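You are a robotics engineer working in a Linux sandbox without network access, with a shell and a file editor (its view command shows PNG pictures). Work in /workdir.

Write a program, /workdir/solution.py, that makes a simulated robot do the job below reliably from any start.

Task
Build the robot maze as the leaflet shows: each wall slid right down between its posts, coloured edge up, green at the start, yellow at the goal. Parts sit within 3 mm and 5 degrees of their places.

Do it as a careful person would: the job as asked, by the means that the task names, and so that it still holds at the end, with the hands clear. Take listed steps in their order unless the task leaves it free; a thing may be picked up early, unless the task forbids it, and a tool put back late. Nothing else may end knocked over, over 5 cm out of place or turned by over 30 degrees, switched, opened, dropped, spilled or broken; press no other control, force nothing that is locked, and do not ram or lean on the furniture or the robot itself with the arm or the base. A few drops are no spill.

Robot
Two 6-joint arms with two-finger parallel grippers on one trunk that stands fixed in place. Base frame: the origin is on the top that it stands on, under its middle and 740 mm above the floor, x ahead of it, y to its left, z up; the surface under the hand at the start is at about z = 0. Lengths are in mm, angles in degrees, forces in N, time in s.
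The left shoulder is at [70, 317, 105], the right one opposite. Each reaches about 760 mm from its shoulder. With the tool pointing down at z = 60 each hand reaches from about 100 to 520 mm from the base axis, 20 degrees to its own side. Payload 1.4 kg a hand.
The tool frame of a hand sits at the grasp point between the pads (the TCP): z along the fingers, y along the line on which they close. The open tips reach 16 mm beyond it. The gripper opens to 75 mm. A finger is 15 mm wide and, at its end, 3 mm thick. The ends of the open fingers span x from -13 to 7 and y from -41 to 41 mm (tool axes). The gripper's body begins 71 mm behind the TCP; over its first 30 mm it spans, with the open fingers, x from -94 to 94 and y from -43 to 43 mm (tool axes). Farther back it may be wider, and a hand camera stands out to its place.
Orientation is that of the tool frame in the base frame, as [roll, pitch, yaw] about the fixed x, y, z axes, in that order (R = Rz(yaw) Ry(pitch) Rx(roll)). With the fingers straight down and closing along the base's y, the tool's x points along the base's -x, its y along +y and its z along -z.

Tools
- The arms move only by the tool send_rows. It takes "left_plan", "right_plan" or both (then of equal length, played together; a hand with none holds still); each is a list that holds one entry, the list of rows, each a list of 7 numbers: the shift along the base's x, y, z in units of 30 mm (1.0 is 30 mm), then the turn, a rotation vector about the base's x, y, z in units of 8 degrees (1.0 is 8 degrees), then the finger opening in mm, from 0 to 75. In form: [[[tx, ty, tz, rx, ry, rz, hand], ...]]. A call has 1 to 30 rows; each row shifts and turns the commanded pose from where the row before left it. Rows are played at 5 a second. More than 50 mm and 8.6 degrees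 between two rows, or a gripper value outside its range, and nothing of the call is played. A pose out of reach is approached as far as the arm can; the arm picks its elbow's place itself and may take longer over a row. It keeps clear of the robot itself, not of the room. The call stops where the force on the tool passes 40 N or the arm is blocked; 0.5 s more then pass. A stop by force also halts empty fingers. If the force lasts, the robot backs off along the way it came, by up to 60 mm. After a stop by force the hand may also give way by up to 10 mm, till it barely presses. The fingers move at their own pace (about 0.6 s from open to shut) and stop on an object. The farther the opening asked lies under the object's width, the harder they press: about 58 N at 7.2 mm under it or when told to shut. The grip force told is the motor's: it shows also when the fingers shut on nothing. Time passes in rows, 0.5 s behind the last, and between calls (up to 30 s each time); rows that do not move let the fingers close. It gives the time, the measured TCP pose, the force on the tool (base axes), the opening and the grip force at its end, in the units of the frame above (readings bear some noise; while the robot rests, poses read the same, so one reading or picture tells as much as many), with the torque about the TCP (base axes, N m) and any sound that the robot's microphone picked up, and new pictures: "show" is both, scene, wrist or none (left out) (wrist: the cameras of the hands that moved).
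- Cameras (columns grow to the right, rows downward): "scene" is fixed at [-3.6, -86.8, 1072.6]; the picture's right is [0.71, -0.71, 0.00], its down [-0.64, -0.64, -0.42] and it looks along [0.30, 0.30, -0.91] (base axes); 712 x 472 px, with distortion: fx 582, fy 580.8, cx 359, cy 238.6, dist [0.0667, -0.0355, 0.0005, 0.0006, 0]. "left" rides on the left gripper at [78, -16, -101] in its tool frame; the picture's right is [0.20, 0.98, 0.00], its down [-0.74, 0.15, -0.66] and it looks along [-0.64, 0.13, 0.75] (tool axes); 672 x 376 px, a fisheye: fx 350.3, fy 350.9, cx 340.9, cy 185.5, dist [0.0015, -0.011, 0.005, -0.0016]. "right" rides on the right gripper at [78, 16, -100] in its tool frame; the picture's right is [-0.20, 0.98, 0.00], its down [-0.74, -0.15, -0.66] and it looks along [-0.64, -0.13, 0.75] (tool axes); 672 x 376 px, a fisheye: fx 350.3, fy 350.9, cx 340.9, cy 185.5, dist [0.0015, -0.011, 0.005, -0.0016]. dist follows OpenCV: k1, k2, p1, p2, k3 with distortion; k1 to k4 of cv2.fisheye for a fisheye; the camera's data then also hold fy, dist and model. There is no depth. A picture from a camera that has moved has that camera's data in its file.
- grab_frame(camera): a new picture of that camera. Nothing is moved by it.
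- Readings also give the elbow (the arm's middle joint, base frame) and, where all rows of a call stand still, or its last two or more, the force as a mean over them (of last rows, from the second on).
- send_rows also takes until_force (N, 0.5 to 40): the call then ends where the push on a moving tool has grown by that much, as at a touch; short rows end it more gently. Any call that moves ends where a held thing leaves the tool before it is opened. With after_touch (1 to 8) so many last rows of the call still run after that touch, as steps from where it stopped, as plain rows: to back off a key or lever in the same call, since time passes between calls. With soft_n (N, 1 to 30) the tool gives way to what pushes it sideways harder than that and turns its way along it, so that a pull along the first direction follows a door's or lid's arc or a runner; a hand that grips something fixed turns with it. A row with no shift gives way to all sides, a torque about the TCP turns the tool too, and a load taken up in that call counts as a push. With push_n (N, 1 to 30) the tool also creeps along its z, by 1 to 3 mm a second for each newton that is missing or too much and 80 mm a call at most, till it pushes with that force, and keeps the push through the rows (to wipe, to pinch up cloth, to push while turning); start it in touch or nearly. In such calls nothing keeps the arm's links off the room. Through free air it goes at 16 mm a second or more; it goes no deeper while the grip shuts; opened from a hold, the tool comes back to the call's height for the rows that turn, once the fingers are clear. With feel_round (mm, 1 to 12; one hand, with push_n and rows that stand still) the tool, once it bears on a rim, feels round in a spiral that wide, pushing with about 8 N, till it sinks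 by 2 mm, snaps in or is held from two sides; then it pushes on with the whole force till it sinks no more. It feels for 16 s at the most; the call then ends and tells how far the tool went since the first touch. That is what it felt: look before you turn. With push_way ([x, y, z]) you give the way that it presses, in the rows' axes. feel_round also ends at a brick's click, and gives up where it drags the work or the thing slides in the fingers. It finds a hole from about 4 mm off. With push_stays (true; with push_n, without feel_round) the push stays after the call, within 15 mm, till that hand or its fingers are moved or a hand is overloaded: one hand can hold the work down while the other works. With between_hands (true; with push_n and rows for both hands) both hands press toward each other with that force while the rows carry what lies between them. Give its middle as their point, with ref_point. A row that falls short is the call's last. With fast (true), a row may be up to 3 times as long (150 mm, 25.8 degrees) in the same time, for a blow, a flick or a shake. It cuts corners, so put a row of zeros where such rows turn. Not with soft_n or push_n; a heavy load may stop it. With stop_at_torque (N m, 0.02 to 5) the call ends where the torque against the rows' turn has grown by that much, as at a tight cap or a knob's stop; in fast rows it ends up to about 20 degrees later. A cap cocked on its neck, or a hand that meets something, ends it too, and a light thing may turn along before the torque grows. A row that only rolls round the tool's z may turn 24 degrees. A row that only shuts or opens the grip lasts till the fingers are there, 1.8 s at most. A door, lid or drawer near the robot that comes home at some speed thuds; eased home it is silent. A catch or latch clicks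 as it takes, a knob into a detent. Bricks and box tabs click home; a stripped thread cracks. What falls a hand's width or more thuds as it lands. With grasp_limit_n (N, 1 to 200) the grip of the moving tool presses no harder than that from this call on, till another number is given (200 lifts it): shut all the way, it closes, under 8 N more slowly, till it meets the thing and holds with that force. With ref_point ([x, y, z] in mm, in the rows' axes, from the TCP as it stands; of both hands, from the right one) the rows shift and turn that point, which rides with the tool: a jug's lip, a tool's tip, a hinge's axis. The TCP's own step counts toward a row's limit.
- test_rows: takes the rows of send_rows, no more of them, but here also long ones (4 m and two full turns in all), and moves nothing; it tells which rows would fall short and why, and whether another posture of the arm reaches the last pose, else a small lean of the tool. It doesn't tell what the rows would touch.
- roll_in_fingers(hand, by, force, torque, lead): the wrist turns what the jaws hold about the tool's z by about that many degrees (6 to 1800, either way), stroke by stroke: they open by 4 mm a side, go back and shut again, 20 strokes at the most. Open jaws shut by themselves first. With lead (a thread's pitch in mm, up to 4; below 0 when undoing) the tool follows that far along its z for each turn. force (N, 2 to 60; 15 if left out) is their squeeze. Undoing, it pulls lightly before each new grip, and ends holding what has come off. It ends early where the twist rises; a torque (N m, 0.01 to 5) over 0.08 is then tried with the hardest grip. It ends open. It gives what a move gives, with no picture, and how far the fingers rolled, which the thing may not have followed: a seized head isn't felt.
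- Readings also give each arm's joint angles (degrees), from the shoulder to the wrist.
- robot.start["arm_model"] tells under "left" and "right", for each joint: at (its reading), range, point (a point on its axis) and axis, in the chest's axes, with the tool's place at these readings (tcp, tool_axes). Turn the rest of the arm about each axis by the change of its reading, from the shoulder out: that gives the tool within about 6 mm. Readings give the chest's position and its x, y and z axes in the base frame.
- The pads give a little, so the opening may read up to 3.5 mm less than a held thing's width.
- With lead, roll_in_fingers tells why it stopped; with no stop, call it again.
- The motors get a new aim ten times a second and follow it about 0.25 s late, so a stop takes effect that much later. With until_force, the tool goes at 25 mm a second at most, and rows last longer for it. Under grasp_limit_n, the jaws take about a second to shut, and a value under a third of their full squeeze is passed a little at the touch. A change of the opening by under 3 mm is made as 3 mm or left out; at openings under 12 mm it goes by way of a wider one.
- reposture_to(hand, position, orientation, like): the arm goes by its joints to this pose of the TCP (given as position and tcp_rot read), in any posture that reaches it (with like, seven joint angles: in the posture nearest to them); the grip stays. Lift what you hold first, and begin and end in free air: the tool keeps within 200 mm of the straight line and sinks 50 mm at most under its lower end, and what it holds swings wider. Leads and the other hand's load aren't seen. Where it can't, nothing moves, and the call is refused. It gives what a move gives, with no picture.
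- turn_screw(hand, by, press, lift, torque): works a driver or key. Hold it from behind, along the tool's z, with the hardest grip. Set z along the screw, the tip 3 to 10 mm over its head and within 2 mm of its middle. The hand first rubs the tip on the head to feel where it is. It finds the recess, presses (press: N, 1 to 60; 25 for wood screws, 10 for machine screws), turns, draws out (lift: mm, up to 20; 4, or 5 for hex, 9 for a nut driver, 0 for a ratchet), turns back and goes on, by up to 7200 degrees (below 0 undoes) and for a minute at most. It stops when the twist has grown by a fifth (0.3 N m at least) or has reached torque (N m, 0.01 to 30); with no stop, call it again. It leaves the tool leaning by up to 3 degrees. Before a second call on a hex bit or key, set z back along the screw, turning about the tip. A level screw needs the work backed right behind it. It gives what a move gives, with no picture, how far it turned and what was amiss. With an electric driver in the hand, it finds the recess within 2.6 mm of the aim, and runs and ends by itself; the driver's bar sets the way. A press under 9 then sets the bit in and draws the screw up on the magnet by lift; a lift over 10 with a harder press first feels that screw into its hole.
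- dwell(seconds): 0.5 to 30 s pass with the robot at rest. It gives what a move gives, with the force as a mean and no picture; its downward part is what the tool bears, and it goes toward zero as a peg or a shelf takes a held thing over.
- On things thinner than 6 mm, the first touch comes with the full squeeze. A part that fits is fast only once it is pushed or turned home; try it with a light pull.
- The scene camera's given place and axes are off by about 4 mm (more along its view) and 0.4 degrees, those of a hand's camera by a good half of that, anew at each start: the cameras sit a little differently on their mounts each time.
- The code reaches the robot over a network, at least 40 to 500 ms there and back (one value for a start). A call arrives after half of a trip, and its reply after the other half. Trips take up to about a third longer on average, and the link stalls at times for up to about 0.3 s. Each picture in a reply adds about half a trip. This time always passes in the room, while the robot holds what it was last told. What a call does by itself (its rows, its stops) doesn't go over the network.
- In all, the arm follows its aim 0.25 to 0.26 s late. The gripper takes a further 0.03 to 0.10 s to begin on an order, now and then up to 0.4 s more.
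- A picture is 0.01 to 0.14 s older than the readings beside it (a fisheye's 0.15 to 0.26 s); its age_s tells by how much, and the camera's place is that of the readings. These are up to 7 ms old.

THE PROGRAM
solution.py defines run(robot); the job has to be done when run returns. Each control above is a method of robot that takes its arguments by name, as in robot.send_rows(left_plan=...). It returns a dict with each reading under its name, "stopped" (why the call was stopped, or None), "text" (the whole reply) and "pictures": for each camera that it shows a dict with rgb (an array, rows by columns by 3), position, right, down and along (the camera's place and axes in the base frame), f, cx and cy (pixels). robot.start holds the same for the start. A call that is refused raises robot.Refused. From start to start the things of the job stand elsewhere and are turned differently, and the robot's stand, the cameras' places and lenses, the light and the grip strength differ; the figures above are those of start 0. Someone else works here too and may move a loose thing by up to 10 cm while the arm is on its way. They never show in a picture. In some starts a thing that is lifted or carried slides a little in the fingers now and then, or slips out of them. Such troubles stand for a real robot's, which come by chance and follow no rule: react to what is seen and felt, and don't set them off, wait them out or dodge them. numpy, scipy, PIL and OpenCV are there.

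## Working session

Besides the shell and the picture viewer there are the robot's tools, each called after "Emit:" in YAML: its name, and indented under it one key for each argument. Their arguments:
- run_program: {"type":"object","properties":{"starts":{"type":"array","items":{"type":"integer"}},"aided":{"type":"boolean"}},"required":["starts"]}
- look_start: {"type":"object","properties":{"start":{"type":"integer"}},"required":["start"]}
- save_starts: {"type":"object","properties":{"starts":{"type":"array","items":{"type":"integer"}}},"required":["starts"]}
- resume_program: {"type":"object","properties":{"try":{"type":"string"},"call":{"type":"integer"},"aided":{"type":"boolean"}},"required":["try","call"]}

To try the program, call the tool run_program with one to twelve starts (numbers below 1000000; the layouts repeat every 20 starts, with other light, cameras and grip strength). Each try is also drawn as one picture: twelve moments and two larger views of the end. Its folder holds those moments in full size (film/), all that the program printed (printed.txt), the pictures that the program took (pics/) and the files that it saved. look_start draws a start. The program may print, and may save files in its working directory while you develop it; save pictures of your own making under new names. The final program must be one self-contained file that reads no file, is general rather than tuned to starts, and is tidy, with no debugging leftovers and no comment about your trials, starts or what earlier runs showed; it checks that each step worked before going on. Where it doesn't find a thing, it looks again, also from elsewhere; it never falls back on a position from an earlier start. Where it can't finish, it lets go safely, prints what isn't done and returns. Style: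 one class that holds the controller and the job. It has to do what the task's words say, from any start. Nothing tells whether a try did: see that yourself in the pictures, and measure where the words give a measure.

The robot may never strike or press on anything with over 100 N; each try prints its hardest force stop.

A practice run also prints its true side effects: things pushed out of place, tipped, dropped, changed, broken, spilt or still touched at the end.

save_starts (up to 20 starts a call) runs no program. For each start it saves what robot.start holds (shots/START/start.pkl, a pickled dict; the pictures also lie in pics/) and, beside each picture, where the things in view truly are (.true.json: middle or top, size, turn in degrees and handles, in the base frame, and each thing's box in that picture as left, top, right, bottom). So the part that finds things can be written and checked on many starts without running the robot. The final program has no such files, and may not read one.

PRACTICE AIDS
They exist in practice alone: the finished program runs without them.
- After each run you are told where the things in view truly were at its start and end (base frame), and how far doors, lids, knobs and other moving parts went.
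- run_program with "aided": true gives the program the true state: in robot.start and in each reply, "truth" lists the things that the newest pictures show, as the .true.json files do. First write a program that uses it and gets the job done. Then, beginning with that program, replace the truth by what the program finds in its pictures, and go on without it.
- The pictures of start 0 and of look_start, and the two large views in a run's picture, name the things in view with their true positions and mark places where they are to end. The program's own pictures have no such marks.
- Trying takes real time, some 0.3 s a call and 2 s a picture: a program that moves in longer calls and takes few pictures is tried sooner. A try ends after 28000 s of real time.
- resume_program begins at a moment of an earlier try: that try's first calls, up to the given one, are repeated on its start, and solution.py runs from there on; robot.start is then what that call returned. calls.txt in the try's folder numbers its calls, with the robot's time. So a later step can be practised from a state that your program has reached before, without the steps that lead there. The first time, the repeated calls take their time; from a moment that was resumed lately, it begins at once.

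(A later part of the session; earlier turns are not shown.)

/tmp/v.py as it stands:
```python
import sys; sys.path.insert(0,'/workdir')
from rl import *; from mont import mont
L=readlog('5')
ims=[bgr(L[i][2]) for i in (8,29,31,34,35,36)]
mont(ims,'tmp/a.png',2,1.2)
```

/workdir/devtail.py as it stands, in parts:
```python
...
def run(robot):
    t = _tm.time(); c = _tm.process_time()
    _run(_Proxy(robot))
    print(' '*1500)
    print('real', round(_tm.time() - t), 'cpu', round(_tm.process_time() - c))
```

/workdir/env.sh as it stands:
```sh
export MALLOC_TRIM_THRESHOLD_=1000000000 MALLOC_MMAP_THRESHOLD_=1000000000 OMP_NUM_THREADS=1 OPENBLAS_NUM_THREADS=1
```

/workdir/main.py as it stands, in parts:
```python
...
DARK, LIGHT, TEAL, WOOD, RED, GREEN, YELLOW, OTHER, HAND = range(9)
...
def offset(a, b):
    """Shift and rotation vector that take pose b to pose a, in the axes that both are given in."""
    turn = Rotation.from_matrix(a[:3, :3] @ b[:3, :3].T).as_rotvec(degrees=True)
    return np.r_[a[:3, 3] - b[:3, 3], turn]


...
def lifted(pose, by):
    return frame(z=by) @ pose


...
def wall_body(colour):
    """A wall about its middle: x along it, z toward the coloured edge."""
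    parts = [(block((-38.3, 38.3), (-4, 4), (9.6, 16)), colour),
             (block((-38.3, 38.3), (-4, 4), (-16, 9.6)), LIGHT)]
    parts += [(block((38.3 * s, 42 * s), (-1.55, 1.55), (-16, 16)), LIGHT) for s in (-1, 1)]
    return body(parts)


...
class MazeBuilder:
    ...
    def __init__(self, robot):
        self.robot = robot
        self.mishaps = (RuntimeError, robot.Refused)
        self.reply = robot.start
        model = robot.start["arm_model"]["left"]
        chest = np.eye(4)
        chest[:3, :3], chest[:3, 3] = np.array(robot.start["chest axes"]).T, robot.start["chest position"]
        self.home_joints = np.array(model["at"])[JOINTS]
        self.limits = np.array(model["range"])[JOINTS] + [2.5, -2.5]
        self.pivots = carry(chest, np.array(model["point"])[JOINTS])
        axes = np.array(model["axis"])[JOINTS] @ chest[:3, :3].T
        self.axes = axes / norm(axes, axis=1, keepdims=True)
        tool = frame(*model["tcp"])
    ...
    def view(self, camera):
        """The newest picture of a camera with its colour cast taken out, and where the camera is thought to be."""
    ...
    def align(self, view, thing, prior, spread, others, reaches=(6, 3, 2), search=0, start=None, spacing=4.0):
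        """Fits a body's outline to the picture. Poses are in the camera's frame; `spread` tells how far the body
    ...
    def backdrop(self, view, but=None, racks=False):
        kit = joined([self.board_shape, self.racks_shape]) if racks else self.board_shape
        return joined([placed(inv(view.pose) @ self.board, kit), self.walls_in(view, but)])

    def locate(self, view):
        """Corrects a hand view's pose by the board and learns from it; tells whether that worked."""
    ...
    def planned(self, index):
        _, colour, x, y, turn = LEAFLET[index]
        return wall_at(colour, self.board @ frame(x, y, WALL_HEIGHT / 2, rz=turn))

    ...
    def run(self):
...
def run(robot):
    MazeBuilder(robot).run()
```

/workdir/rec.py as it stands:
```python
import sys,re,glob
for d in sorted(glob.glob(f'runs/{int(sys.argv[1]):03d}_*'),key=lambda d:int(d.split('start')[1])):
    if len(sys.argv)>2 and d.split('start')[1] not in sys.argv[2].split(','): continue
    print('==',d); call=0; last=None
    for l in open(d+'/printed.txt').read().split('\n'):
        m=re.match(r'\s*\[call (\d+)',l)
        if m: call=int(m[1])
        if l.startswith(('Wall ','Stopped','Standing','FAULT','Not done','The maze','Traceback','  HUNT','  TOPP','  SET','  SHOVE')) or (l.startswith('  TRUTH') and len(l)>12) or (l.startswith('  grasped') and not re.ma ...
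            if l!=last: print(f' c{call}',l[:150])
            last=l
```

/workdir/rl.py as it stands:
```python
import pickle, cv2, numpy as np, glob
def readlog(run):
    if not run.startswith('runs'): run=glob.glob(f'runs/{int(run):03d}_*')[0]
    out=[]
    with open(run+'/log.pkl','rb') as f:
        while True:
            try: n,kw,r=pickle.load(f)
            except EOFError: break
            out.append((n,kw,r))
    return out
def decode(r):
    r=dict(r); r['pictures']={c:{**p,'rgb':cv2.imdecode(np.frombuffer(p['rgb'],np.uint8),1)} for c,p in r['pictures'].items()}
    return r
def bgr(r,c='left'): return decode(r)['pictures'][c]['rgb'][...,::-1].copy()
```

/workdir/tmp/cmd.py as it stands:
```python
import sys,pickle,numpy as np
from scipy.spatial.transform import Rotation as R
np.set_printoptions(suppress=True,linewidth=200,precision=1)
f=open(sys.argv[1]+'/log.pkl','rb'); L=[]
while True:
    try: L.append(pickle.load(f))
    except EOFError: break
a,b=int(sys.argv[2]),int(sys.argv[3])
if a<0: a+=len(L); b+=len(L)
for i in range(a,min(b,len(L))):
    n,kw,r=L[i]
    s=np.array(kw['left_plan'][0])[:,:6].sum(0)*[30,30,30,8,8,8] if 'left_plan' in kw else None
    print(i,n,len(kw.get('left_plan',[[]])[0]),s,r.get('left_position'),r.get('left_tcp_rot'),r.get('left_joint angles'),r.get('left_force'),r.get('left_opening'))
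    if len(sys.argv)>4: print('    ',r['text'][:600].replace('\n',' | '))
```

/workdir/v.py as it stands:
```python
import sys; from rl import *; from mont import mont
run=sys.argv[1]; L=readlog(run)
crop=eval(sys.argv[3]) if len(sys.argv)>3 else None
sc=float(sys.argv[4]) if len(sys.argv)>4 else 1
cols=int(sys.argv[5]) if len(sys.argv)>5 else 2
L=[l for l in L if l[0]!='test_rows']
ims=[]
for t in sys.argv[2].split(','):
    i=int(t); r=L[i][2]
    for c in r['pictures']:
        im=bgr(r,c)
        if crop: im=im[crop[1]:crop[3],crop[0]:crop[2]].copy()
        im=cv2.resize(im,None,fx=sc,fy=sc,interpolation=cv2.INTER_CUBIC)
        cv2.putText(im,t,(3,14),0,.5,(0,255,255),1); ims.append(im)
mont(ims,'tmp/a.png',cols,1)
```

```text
  gauge [ 0.46 -0.44 21.06  0.56  0.48 -0.19] [0.5, -0.6, 1.5]
   [call 248 send_rows t=631.5]
  held [ 1.7  -2.58 13.72  0.4  -0.19  0.38] 0.87 104 True
  gauge [-0.09 -0.15  0.26  0.72  0.68 -0.26] [0.0, -0.1, 7.0]
   [call 251 send_rows t=635.7]
  in place left [0.02 0.35 0.47 0.38 0.74 0.13] 0.98
   [call 252 send_rows t=641.8]
   [call 253 grab_frame t=None]
  board [278.1 283.2  12.   -0.    0.   -0.2] [np.float64(1.0), np.float64(1.0)]
  TRUTH []
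  walls []
   [call 256 send_rows t=646.9]
The maze is built.
                                                                                                                                                                                                                                                                                                                                                                                                                                                                                                                                                                                                                                                                                                                                                                                                                                                                                                                                                                                                                                                                                                                                                                                                                                                                                                                                                                                                                                                                                                                                                            
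real 422 cpu 68

start 14: the program ran to its end; ended at 620 s after 249 calls; force stops 0; side effects: none; picture: runs/018_start14/film.png
truly, at the start (base frame, mm): red-topped wall middle [188.0, 506.0, 23.0], turned -90.0 degrees; red-topped wall middle [234.0, 54.0, 23.0], turned -90.0 degrees; red-topped wall middle [280.0, 506.0, 23.0], turned -90.0 degrees; red-topped wall middle [326.0, 54.0, 23.0], turned -90.0 degrees; yellow-topped wall middle [234.0, 506.0, 23.0], turned -90.0 degrees; green-topped wall middle [280.0, 54.0, 23.0], turned -90.0 degrees; red-topped wall middle [326.0, 506.0, 23.0], turned -90.0 degrees; red-topped wall middle [372.0, 506.0, 23.0], turned -90.0 degrees; red-topped wall middle [188.0, 54.0, 23.0], turned -90.0 degrees; red-topped wall middle [372.0, 54.0, 23.0], turned -90.0 degrees; leaflet middle [537.0, -450.0, 133.0], turned -90.0 degrees; red scrap tray middle [265.0, -185.0, 13.0], turned -90.0 degrees; new servo middle [225.0, -470.0, 24.0], turned -82.0 degrees; burnt servo middle [355.0, -565.0, 24.0], turned -102.0 degrees; scanner head middle [234.0, -565.0, 19.0], turned -75.0 degrees
truly, at the end (base frame, mm): red-topped wall middle [190.0, 280.0, 28.0], turned 90.0 degrees; red-topped wall middle [235.0, 145.0, 28.0], turned 0.0 degrees; red-topped wall middle [235.0, 325.0, 28.0], turned -180.0 degrees; red-topped wall middle [325.0, 235.0, 28.0], turned 0.0 degrees; yellow-topped wall middle [370.0, 190.0, 28.0], turned 91.0 degrees; green-topped wall middle [235.0, 415.0, 28.0], turned 0.0 degrees; red-topped wall middle [325.0, 415.0, 28.0], turned 0.0 degrees; red-topped wall middle [370.0, 370.0, 28.0], turned -89.0 degrees; red-topped wall middle [190.0, 190.0, 28.0], turned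 -89.0 degrees; red-topped wall middle [370.0, 280.0, 28.0], turned -90.0 degrees; leaflet middle [537.0, -450.0, 133.0], turned -90.0 degrees; red scrap tray middle [265.0, -185.0, 13.0], turned -90.0 degrees; new servo middle [225.0, -470.0, 24.0], turned -82.0 degrees; burnt servo middle [355.0, -565.0, 24.0], turned -102.0 degrees; scanner head middle [234.0, -565.0, 19.0], turned -75.0 degrees
84 -3.   14.04 -0.04 -0.57  0.31] 0.93 100 True
  grip 7.3 57.3
   [call 237 send_rows t=595.7]
  held [ 0.41 -3.03 14.57  0.48 -0.89  0.43] 0.94 150 True
  gauge [ 0.71 -0.39 48.39  1.26 -1.08 -0.64] [0.1, -0.9, 1.7]
   [call 238 send_rows t=598.5]
  held [ 0.34 -3.07 14.7   0.6  -0.89  0.52] 0.94 145 True
  gauge [-0.13  0.27 36.74  0.34 -0.17 -0.15] [0.4, 0.4, 2.1]
   [call 239 send_rows t=600.6]
  held [ 0.43 -3.12 14.62  0.65 -0.66  0.59] 0.92 124 True
  gauge [-0.46 -0.21 19.75  0.38 -0.15 -0.24] [0.5, 1.0, 2.2]
   [call 241 send_rows t=603.8]
  held [ 0.81 -3.25 14.17  0.64 -0.53  0.77] 0.91 102 True
  gauge [-0.38 -0.08  0.37  0.78  0.77 -0.04] [0.7, -1.5, 9.5]
   [call 244 send_rows t=608.0]
  in place left [0.11 0.27 0.92 0.48 0.9  0.73] 0.99
   [call 245 send_rows t=614.2]
   [call 246 grab_frame t=None]
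  board [274.5 274.3  12.   -0.    0.    0.1] [np.float64(0.99), np.float64(0.98)]
  TRUTH []
  walls []
   [call 249 send_rows t=619.6]
The maze is built.
                                                                                                                                                                                                                                                                                                                                                                                                                                                                                                                                                                                                                                                                                                                                                                                                                                                                                                                                                                                                                                                                                                                                                                                                                                                                                                                                                                                                                                                                                                                                                            
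real 415 cpu 59

start 15: the program ran to its end; ended at 642 s after 247 calls; force stops 0; side effects: none; picture: runs/018_start15/film.png
truly, at the start (base frame, mm): red-topped wall middle [238.0, 506.0, 23.0], turned -90.0 degrees; red-topped wall middle [284.0, 54.0, 23.0], turned -90.0 degrees; red-topped wall middle [330.0, 506.0, 23.0], turned -90.0 degrees; red-topped wall middle [376.0, 54.0, 23.0], turned -90.0 degrees; yellow-topped wall middle [284.0, 506.0, 23.0], turned -90.0 degrees; green-topped wall middle [330.0, 54.0, 23.0], turned -90.0 degrees; red-topped wall middle [376.0, 506.0, 23.0], turned -90.0 degrees; red-topped wall middle [422.0, 506.0, 23.0], turned -90.0 degrees; red-topped wall middle [238.0, 54.0, 23.0], turned -90.0 degrees; red-topped wall middle [422.0, 54.0, 23.0], turned -90.0 degrees; red scrap tray middle [315.0, -185.0, 13.0], turned -90.0 degrees; new servo middle [275.0, -470.0, 24.0], turned -82.0 degrees; leaflet middle [587.0, -450.0, 133.0], turned -90.0 degrees; burnt servo middle [405.0, -565.0, 24.0], turned -102.0 degrees; scanner head middle [284.0, -565.0, 19.0], turned -75.0 degrees
truly, at the end (base frame, mm): red-topped wall middle [285.0, 325.0, 28.0], turned -180.0 degrees; red-topped wall middle [285.0, 145.0, 28.0], turned 0.0 degrees; red-topped wall middle [375.0, 415.0, 28.0], turned -180.0 degrees; red-topped wall middle [375.0, 235.0, 28.0], turned 0.0 degrees; yellow-topped wall middle [420.0, 190.0, 28.0], turned 90.0 degrees; green-topped wall middle [285.0, 415.0, 28.0], turned 0.0 degrees; red-topped wall middle [420.0, 370.0, 28.0], turned -90.0 degrees; red-topped wall middle [420.0, 280.0, 28.0], turned 90.0 degrees; red-topped wall middle [240.0, 280.0, 28.0], turned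 -90.0 degrees; red-topped wall middle [240.0, 190.0, 28.0], turned -90.0 degrees; red scrap tray middle [315.0, -185.0, 13.0], turned -90.0 degrees; new servo middle [275.0, -470.0, 24.0], turned -82.0 degrees; leaflet middle [587.0, -450.0, 133.0], turned -90.0 degrees; burnt servo middle [405.0, -565.0, 24.0], turned -102.0 degrees; scanner head middle [284.0, -565.0, 19.0], turned -75.0 degrees
7 146 True
  gauge [ 1.37 -1.18 46.02  0.79 -0.49 -0.28] [1.9, 0.9, 2.1]
   [call 235 send_rows t=616.7]
  held [ 1.05  3.15 13.85  0.78 -0.33  0.52] 0.89 142 True
  gauge [ 0.74  1.12 36.81  0.32  0.13 -0.06] [0.8, 0.3, 2.4]
   [call 236 send_rows t=619.7]
  held [ 1.09  3.03 13.57  0.77 -0.49  0.69] 0.91 145 True
  gauge [-0.44 -0.46 36.86  0.29 -0.02 -0.29] [1.3, 1.2, 1.5]
   [call 237 send_rows t=622.0]
  held [ 1.13  3.06 13.54  0.83 -0.3   0.61] 0.88 126 True
  gauge [ 0.64  0.21 19.61  0.19  0.   -0.19] [-0.6, 0.6, 2.0]
   [call 239 send_rows t=625.3]
  held [ 1.22  3.08 13.12  0.84 -0.44  0.55] 0.83 106 True
  gauge [0.36 0.13 0.01 0.3  0.28 0.12] [1.1, 0.6, 8.1]
   [call 242 send_rows t=629.5]
  in place left [0.18 0.39 0.86 0.34 0.94 0.5 ] 0.98
   [call 243 send_rows t=635.8]
   [call 244 grab_frame t=None]
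  board [336.1 274.2  12.   -0.    0.   -0. ] [np.float64(1.0), np.float64(1.0)]
  TRUTH []
  walls []
   [call 247 send_rows t=641.3]
The maze is built.
                                                                                                                                                                                                                                                                                                                                                                                                                                                                                                                                                                                                                                                                                                                                                                                                                                                                                                                                                                                                                                                                                                                                                                                                                                                                                                                                                                                                                                                                                                                                                            
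real 428 cpu 63
```

```bash
cd /workdir && sed -i "s/^    print(' '\*1500)/    print(' '*2600)/" devtail.py; sed -i "s/ or l.startswith('  edge_grip')//; s/ or (l.startswith('  grasped').*l)):/:/" rec.py; python rec.py 18 | grep -v "SET DOWN\|TOPPLED [23]\|left the fingers" | cut -c1-120; python tmp/cmd.py runs/018_start9 111 122 | cut -c1-220
```

```text
== runs/018_start2
 c47 FAULT drop from row 2 of 16
 c54   HUNT red scene red [377.9 502.2  24.8] yaw -90 tilt 0 pitch -0
 c81 Wall 4: the wall did not enter its grooves.
 c170 FAULT drop from row 6 of 17
 c175   TRUTH [('r', [298.0, 190.0, 30.0], -73.0, 88)]
 c177   HUNT red scene red [298.8 186.8  32.1] yaw -72 tilt 86 pitch 20
 c232 The maze is built.
== runs/018_start4
 c24 FAULT drop from row 0 of 17
 c31   HUNT red scene red [414.5  55.   22. ] yaw 90 tilt 0 pitch -0
 c55 FAULT drop from row 6 of 14
 c60   TRUTH [('r', [393.0, 420.0, 16.0], -92.0, 90)]
 c62   HUNT red scene red [384.3 424.9  15.7] yaw -92 tilt 90 pitch -0
 c215 The maze is built.
== runs/018_start8
 c112 FAULT drop from row 10 of 22
 c117   TRUTH [('r', [280.0, 103.0, 18.0], 73.0, 89)]
 c119   HUNT red scene red [279.5 100.9  17.4] yaw 74 tilt 90 pitch -1
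 c158 FAULT drop from row 7 of 30
 c164   TRUTH [('r', [239.0, 455.0, 12.0], 172.0, 64)]
 c166   HUNT red scene red [237.3 452.6  14.4] yaw 172 tilt 61 pitch -0
 c241 The maze is built.
== runs/018_start9
 c42 FAULT drop from row 11 of 15
 c49   HUNT red scene red [417.6 385.2  25.5] yaw 90 tilt 0 pitch -0
 c61 Wall 3: the wall did not enter its grooves.
 c68   TRUTH [('r', [192.0, 534.0, 109.0], -150.0, 1)]
 c70   HUNT red scene red [419.2 385.2  27. ] yaw 90 tilt 0 pitch 0
 c74 Wall 3: the wall did not enter its grooves.
 c77   TRUTH [('r', [191.0, 535.0, 108.0], -150.0, 1)]
 c81 Wall 3: the wall did not enter its grooves.
 c84   TRUTH [('r', [192.0, 535.0, 107.0], -150.0, 2)]
 c88 Wall 3: the wall did not enter its grooves.
 c101 FAULT drop from row 2 of 23
 c106   TRUTH [('r', [448.0, 365.0, 11.0], -90.0, 111)]
 c108   HUNT red scene red [373.7 520.   25. ] yaw 91 tilt 0 pitch 0
 c110   HUNT red scene red [446.4 380.3  11.8] yaw 91 tilt 113 pitch 1
 c113 Wall 4: a pose was out of reach.
 c113 Stopped: a pose was out of reach.
 c113 Standing clear: a pose was out of reach.
 c113 Not done: the red wall at (90, 90) of step 2; the red wall at (45, 135) of step 3; the green wall at (-45, 135) of
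== runs/018_start10
 c14 Wall 1: the wall did not enter its grooves.
 c110 FAULT drop from row 4 of 23
 c115   TRUTH [('r', [350.0, 67.0, 16.0], -90.0, 71)]
 c117   HUNT red scene red [345.7  69.9  17.4] yaw 90 tilt 69 pitch 0
 c170 Wall 7: the wall did not go right down.
 c203 FAULT drop from row 4 of 18
 c208   TRUTH [('r', [251.0, 95.0, 19.0], -90.0, 90)]
 c210   HUNT red scene red [247.   97.7  19.3] yaw 92 tilt 90 pitch -0
 c263 The maze is built.
== runs/018_start11
 c68 FAULT drop from row 0 of 23
 c75   HUNT green scene green [335.6  58.4  23.9] yaw 89 tilt 0 pitch -0
 c125 FAULT drop from row 16 of 23
 c130   TRUTH [('r', [310.0, 118.0, 14.0], -8.0, 99)]
 c132   HUNT red scene red [314.  122.9  17.9] yaw -8 tilt 90 pitch -0
 c218 The maze is built.
== runs/018_start12
 c73 FAULT drop from row 3 of 22
 c78   TRUTH [('g', [305.0, 127.0, 16.0], -64.0, 93)]
 c80   HUNT green scene green [300.9 134.3  18. ] yaw -64 tilt 93 pitch -6
 c163 FAULT drop from row 7 of 22
 c168   TRUTH [('r', [293.0, 106.0, 18.0], 26.0, 93)]
 c170   HUNT red scene red [288.9 113.2  20.6] yaw -154 tilt 90 pitch 1
 c239 The maze is built.
== runs/018_start13
 c41 FAULT drop from row 7 of 14
 c46   TRUTH [('r', [409.0, 382.0, 6.0], -98.0, 90)]
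 c48   HUNT red scene red [407.6 385.3   5.6] yaw 82 tilt 90 pitch 0
 c193 FAULT drop from row 12 of 17
 c198   TRUTH [('r', [201.0, 189.0, 30.0], -70.0, 90)]
 c200   HUNT red scene red [199.  192.5  29.5] yaw 110 tilt 89 pitch -22
 c203   TRUTH [('r', [201.0, 189.0, 30.0], -70.0, 90)]
 c203   HUNT red left None
 c203   TRUTH [('r', [201.0, 189.0, 30.0], -70.0, 90)]
 c205   HUNT red scene red [199.2 192.7  29.1] yaw 110 tilt 88 pitch -22
 c256 The maze is built.
== runs/018_start14
 c54 FAULT drop from row 0 of 23
 c59   TRUTH [('r', [346.0, 497.0, 16.0], -90.0, 109)]
 c61   HUNT red scene red [339.1 491.4  17.1] yaw 90 tilt 110 pitch 0
 c145 FAULT drop from row 9 of 23
 c150   TRUTH [('r', [325.0, 153.0, 16.0], -43.0, 90)]
 c152   HUNT red scene red [319.5 147.1  16.1] yaw -43 tilt 90 pitch -0
 c168   TOPPLED 4.0
 c249 The maze is built.
== runs/018_start15
 c84 FAULT drop from row 4 of 22
 c89   TRUTH [('r', [261.0, 462.0, 18.0], -142.0, 87)]
 c91   HUNT red scene red [267.1 456.7  17.5] yaw 37 tilt 85 pitch 6
 c174 FAULT drop from row 5 of 17
 c179   TRUTH [('r', [267.0, 192.0, 16.0], -53.0, 90)]
 c181   HUNT red scene red [272.8 186.   16.8] yaw 127 tilt 90 pitch 0
 c247 The maze is built.
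111 send_rows 17 [-41.   88.3  -5.5   7.3   2.  -43.4] [365.6, 421.6, 116.7] [176.5, 5.6, 177.3] [-18.3, 15.3, 0.0, 88.4, 69.7, 91.3, -20.9] [-0.1, 0.8, 1.7] 34.0
112 send_rows 24 [103.9 -28.7 -49.6   0.3   4.4  91.6] [493.5, 398.4, 66.4] [178.4, 6.0, -90.6] [-15.9, 44.3, 0.0, 55.8, 79.8, 96.2, 73.6] [-2.9, 0.6, -1.0] 40.0
113 send_rows 13 [-29.2  -4.9 -10.9  -1.8   8.   -0.8] [501.7, 400.5, 73.0] [-179.8, 6.5, -90.4] [-15.9, 44.5, 0.0, 53.9, 79.6, 96.2, 73.6] [-10.3, -3.0, -6.0] 40.0
114 send_rows 2 [0. 0. 0. 0. 0. 0.] [501.9, 400.8, 73.3] [-179.7, 6.5, -90.4] [-15.9, 44.5, 0.0, 53.8, 79.6, 96.2, 73.6] [-9.5, -2.5, -5.7] 46.2
115 send_rows 4 [-0.2 -0.  31.8  0.3 -1.2 -0. ] [502.4, 400.8, 74.3] [-179.6, 6.7, -90.4] [-15.8, 44.5, 0.0, 53.5, 79.7, 96.3, 73.6] [0.6, -0.2, -1.7] 46.2
116 send_rows 2 [ 0.  0.  0. -0.  0.  0.] [502.3, 401.0, 74.3] [-179.7, 6.7, -90.4] [-15.8, 44.5, 0.0, 53.5, 79.8, 96.3, 73.6] [1.1, 1.0, -1.4] 52.2
117 send_rows 4 [-0.1 -0.  30.5  0.2 -1.1 -0. ] [499.2, 400.2, 73.4] [179.8, 6.5, -90.5] [-15.9, 44.3, 0.0, 54.2, 80.0, 96.3, 73.6] [5.9, 1.7, -1.7] 52.2
118 send_rows 2 [ 0.  0.  0. -0.  0.  0.] [498.9, 400.4, 73.0] [179.7, 6.4, -90.4] [-15.9, 44.3, 0.0, 54.2, 80.0, 96.3, 73.6] [4.4, 2.2, -2.7] 58.1
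119 send_rows 4 [-0.2 -0.  31.4  0.3 -1.3 -0. ] [497.2, 400.2, 77.5] [180.0, 6.5, -90.4] [-16.0, 43.4, 0.0, 54.7, 80.1, 96.2, 73.6] [7.9, 2.8, -0.9] 58.1
120 send_rows 2 [ 0.  0.  0. -0.  0.  0.] [497.0, 400.1, 77.1] [180.0, 6.5, -90.4] [-16.0, 43.4, 0.0, 54.8, 80.0, 96.3, 73.6] [0.3, 0.1, -3.3] 64.0
121 send_rows 4 [-0.1 -0.  27.4  0.2 -0.9 -0. ] [496.3, 399.7, 81.2] [-179.8, 6.7, -90.4] [-15.9, 42.8, 0.0, 54.9, 80.2, 96.3, 73.6] [3.5, 1.2, -2.3] 64.0
```

```bash
cd /workdir && source env.sh && python - <<'E'
from rl import *
L=[l for l in readlog('runs/018_start9') if l[0]!='test_rows']
for i in (112,113,115,117): print(i,L[i][2]['stopped'],L[i][2]['text'][:520].replace('\n',' | '),'\n')
print(L[0][2]['arm_model']['left']['range'])
E
grep -n -B3 -A32 "call 47 " runs/018_start9/printed.txt | cut -c1-150;  python v.py runs/018_start9 49,50,112,113 "(0,0,672,376)" 1.1 2
```

```text
112 None time: 376.5 | left_position: [493.5, 398.4, 66.4] | left_tcp_rot: [178.4, 6.0, -90.6] | left_force: [-2.9, 0.6, -1.0] | left_mean force: [-1.75, 0.3, -0.47] | left_torque: [0.14, -0.63, -0.02] | left_opening: 40.0 | left_gripper_force: 0.1 | left_joint angles: [-15.9, 44.3, 0.0, 55.8, 79.8, 96.2, 73.6] | left_elbow: [255.8, 356.0, 294.0] | right_position: [392.7, -296.3, 126.5] | right_tcp_rot: [179.7, -1.7, 179.9] | right_force: [-0.7, 0.1, -0.3] | right_mean force: [-0.23, -0.04, -0.18] | right_torque: [0.01, 0.02, -0.05] | right_opening: 75. 

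113 None time: 377.8 | left_position: [501.7, 400.5, 73.0] | left_tcp_rot: [-179.8, 6.5, -90.4] | left_force: [-10.3, -3.0, -6.0] | left_torque: [0.24, -1.0, -0.04] | left_opening: 40.0 | left_gripper_force: 0.0 | left_joint angles: [-15.9, 44.5, 0.0, 53.9, 79.6, 96.2, 73.6] | left_elbow: [257.1, 356.1, 292.9] | left hand out of reach, approached as far as the arm can: row 1 (row 1: joint 4 at its end (1 is at the shoulder); short by 7.0 mm and 0.0 degrees) | right_position: [392.7, -296.3, 126.5] | right_tcp_rot: [179.7, -1.7, 179.9] | right_forc 

115 None time: 380.3 | left_position: [502.4, 400.8, 74.3] | left_tcp_rot: [-179.6, 6.7, -90.4] | left_force: [0.6, -0.2, -1.7] | left_torque: [0.19, -0.91, -0.04] | left_opening: 46.2 | left_gripper_force: 0.1 | left_joint angles: [-15.8, 44.5, 0.0, 53.5, 79.7, 96.3, 73.6] | left_elbow: [257.1, 356.1, 292.9] | left hand out of reach, approached as far as the arm can: row 1 (row 1: joint 4 at its end (1 is at the shoulder); short by 5.0 mm and 0.0 degrees) | right_position: [392.7, -296.3, 126.5] | right_tcp_rot: [179.7, -1.7, 179.9] | right_force 

117 None time: 382.7 | left_position: [499.2, 400.2, 73.4] | left_tcp_rot: [179.8, 6.5, -90.5] | left_force: [5.9, 1.7, -1.7] | left_torque: [0.24, -0.92, -0.03] | left_opening: 52.2 | left_gripper_force: 0.0 | left_joint angles: [-15.9, 44.3, 0.0, 54.2, 80.0, 96.3, 73.6] | left_elbow: [257.0, 356.0, 294.0] | left hand out of reach, approached as far as the arm can: row 2 (row 2: joint 4 at its end (1 is at the shoulder); short by 10.0 mm and 0.0 degrees) | right_position: [392.7, -296.3, 126.5] | right_tcp_rot: [179.7, -1.7, 179.9] | right_force: 

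[[-148.0, 173.0], [-88.0, 118.0], [0.0, 0.0], [2.0, 175.0], [-88.0, 88.0], [2.0, 178.0], [-118.0, 118.0]]
74-   [call 43 send_rows t=116.4]
75-Wall 3: the wall has left the fingers.
76-   [call 46 send_rows t=124.1]
77:   [call 47 grab_frame t=None]
78-  board [328.9 294.9  12.   -0.    0.    0.3] [np.float64(0.99), np.float64(0.99)]
79-  TRUTH []
80-  search red ['scene'] red [418.3 386.2  26.6] yaw -93 tilt 7 pitch 7
81-   [call 48 send_rows t=131.7]
82-   [call 49 send_rows t=136.9]
83-  search red ['left', 'left'] red [416.4 385.2  29.1] yaw 89 tilt 3 pitch -3
84-  refit red [418.5 385.8  26.3] yaw 91 tilt 0 pitch -0 1.0 161
85-  refit red [417.6 385.2  25.5] yaw 90 tilt 0 pitch -0 0.98 112
86-  refit red [417.1 385.3  28.8] yaw 89 tilt 3 pitch -2 1.0 148
87-  refit red [416.5 383.8  27.8] yaw 90 tilt 1 pitch -1 0.96 127
88-  HUNT red scene red [417.6 385.2  25.5] yaw 90 tilt 0 pitch -0
89-  walls [('r', 373, 521, 90), ('r', 327, 520, 91), ('r', 235, 519, 90), ('r', 419, 387, 90), ('r', 375, 69, 90), ('r', 284, 68, 90), ('r', 238, 68,
90-   [call 50 send_rows t=148.4]
91-  in place left None 0.5
92-   [call 51 send_rows t=153.3]
93-  pick red [372.3 524.   22.8   0.   -0.   90.3] moved 3.4 room 42
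94-   [call 52 send_rows t=156.6]
95-  refit red [371.7 523.3  24.1] yaw 90 tilt 0 pitch 0 1.0 156
96-  grasped 7.4 [ 0.4 -0.1 -1.9 -0.1  0.2  0.3] [-1.1, 0.7, 2.5]
97-   [call 56 send_rows t=163.4]
98-  held [ 0.04 -0.29 13.44 -0.05 -1.12  0.04] 0.92 97 True
99-  grip 7.0 59.4
100-   [call 57 send_rows t=167.8]
101-  held [ 0.31 -0.51 13.1   0.41 -0.68  0.25] 0.93 149 True
102-  gauge [ 0.35  0.01 48.24  1.13  0.   -0.54] [0.0, 0.2, 1.8]
103-   [call 58 send_rows t=171.1]
104-  held [ 2.4  -1.44 10.28  2.21  0.6   0.08] 0.81 129 True
105-  gauge [-2.84 -2.59 40.74  2.28  1.23  0.19] [-0.8, -0.1, 2.3]
106-   [call 59 send_rows t=174.4]
107-  held [ 0.33 -0.5  13.12  0.83 -0.49  0.06] 0.91 146 True
108-  gauge [ 1.52  1.76 34.36  2.06 -1.06 -0.37] [-1.0, 0.2, 2.0]
109-   [call 60 send_rows t=177.6]
```

View /workdir/tmp/a.png

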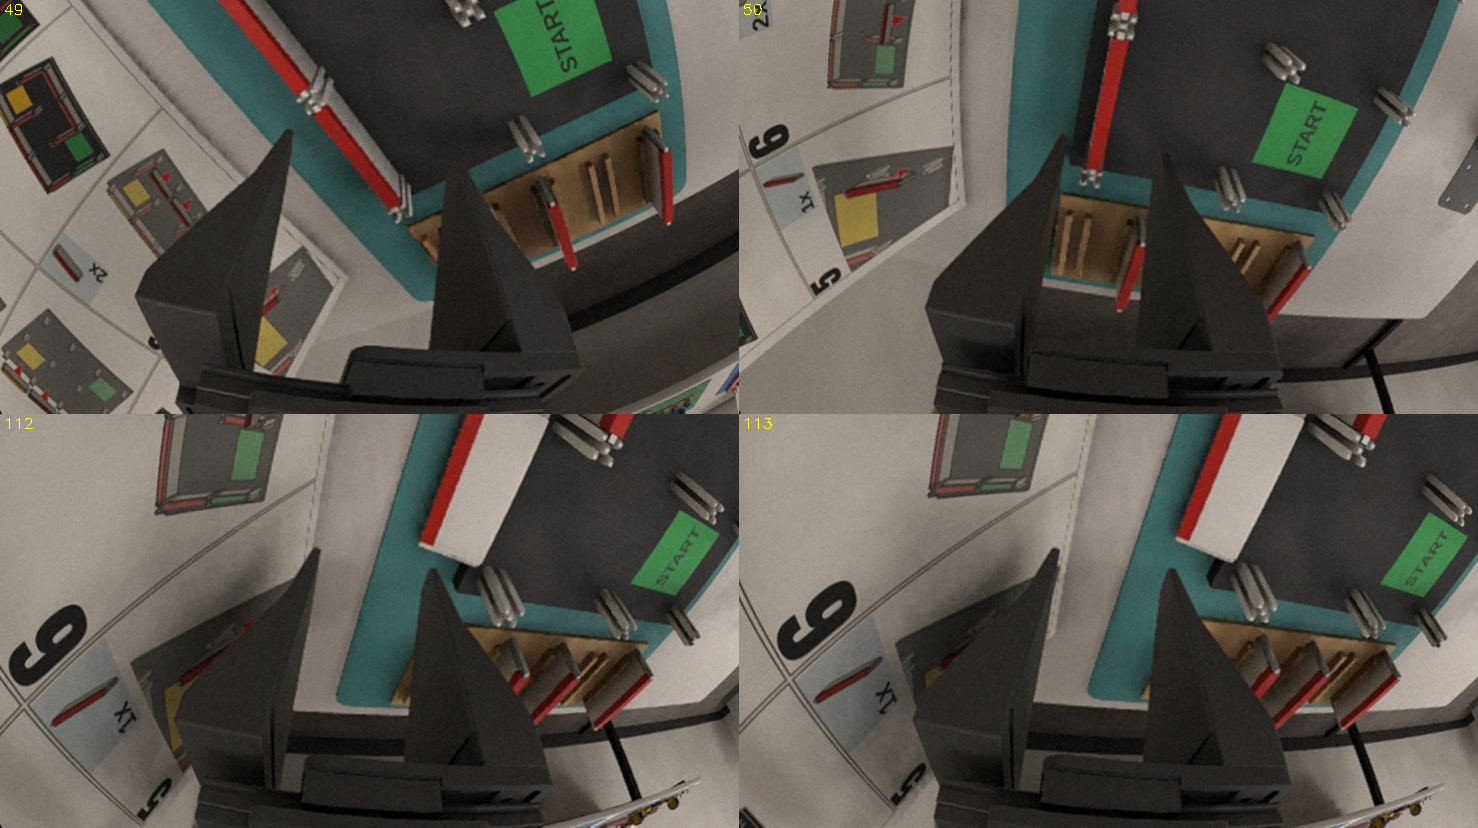

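```bash
cd /workdir && source env.sh && cat > t_rep.py <<'E'
import sys; from rl import *
import main as M; from main import *
np.set_printoptions(suppress=True,linewidth=200,precision=2)
class End(BaseException): pass
class Replay:
    class Refused(Exception): pass
    def __init__(s,run,stop=10**9):
        s.L=[l for l in readlog(run) if l[0]!='test_rows']; s.i=0; s.start=decode(s.L[0][2]); s.stop=stop
    def __getattr__(s,name):
        def call(**kw):
            s.i+=1
            if s.i>=len(s.L) or s.i>s.stop or s.L[s.i][0]!=name: raise End()
            return decode(s.L[s.i][2])
        return call
def upto(run,n):
    r=Replay(run,n); b=MazeBuilder(r)
    try: b.run()
    except End: pass
    print('at',r.i); return b
if __name__=='__main__':
    b=upto('runs/018_start9',50); v=b.view('left'); place=b.planned(2)
    print([ (w.colour,w.pose[:3,3]) for w in b.loose]); print(b.locate(v))
    for h in range(0,36,5):
        f=b.align(v,wall_body(RED),inv(v.pose)@lifted(place.pose,h),(1,2,5,1,3,2),b.backdrop(v,place),(5,3,2),spacing=3.0)
        print(h,f.share,f.count,offset(v.pose@f.pose,place.pose))
E
python t_rep.py; grep -n "in place" runs/018_start9/printed.txt
```

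```text
Wall 3: the wall has left the fingers.
at 51
[(4, array([373.26, 520.72,  23.  ])), (4, array([327.4 , 520.05,  23.  ])), (4, array([235.47, 519.46,  23.  ])), (4, array([375.31,  69.2 ,  23.  ])), (4, array([283.99,  68.39,  23.  ])), (4, array([238.33,  67.75,  23.  ])), (5, array([329.61,  69.19,  23.  ]))]
True
0 0.9782608695652174 45 [-0.22 -0.   -0.17 -0.58 -0.05 -0.02]
5 0.9387755102040817 46 [-0.23 -0.09  0.24 -0.82 -0.06  0.  ]
10 0.8545454545454545 47 [ 0.46 -0.4  10.2   3.64  0.   -0.21]
15 0.8333333333333334 45 [ 0.52 -0.7  11.18  3.51  0.01 -0.22]
20 0.6666666666666666 34 [ 0.61 -0.3  16.97  0.65  0.16  0.07]
25 0.5818181818181818 32 [ 1.   -0.25 22.81  0.76  0.21  0.04]
30 0.5333333333333333 32 [ 1.24 -0.2  27.54  0.73  0.36  0.05]
35 0.5443037974683544 43 [ 1.07 -0.11 30.62  0.3   0.62  0.13]
34:  in place left [0.54 0.45 0.73 0.85 1.32 0.74] 0.98
63:  in place left [0.48 0.4  0.65 1.13 1.17 0.52] 0.97
91:  in place left None 0.5
229:  in place left None 0.03
```

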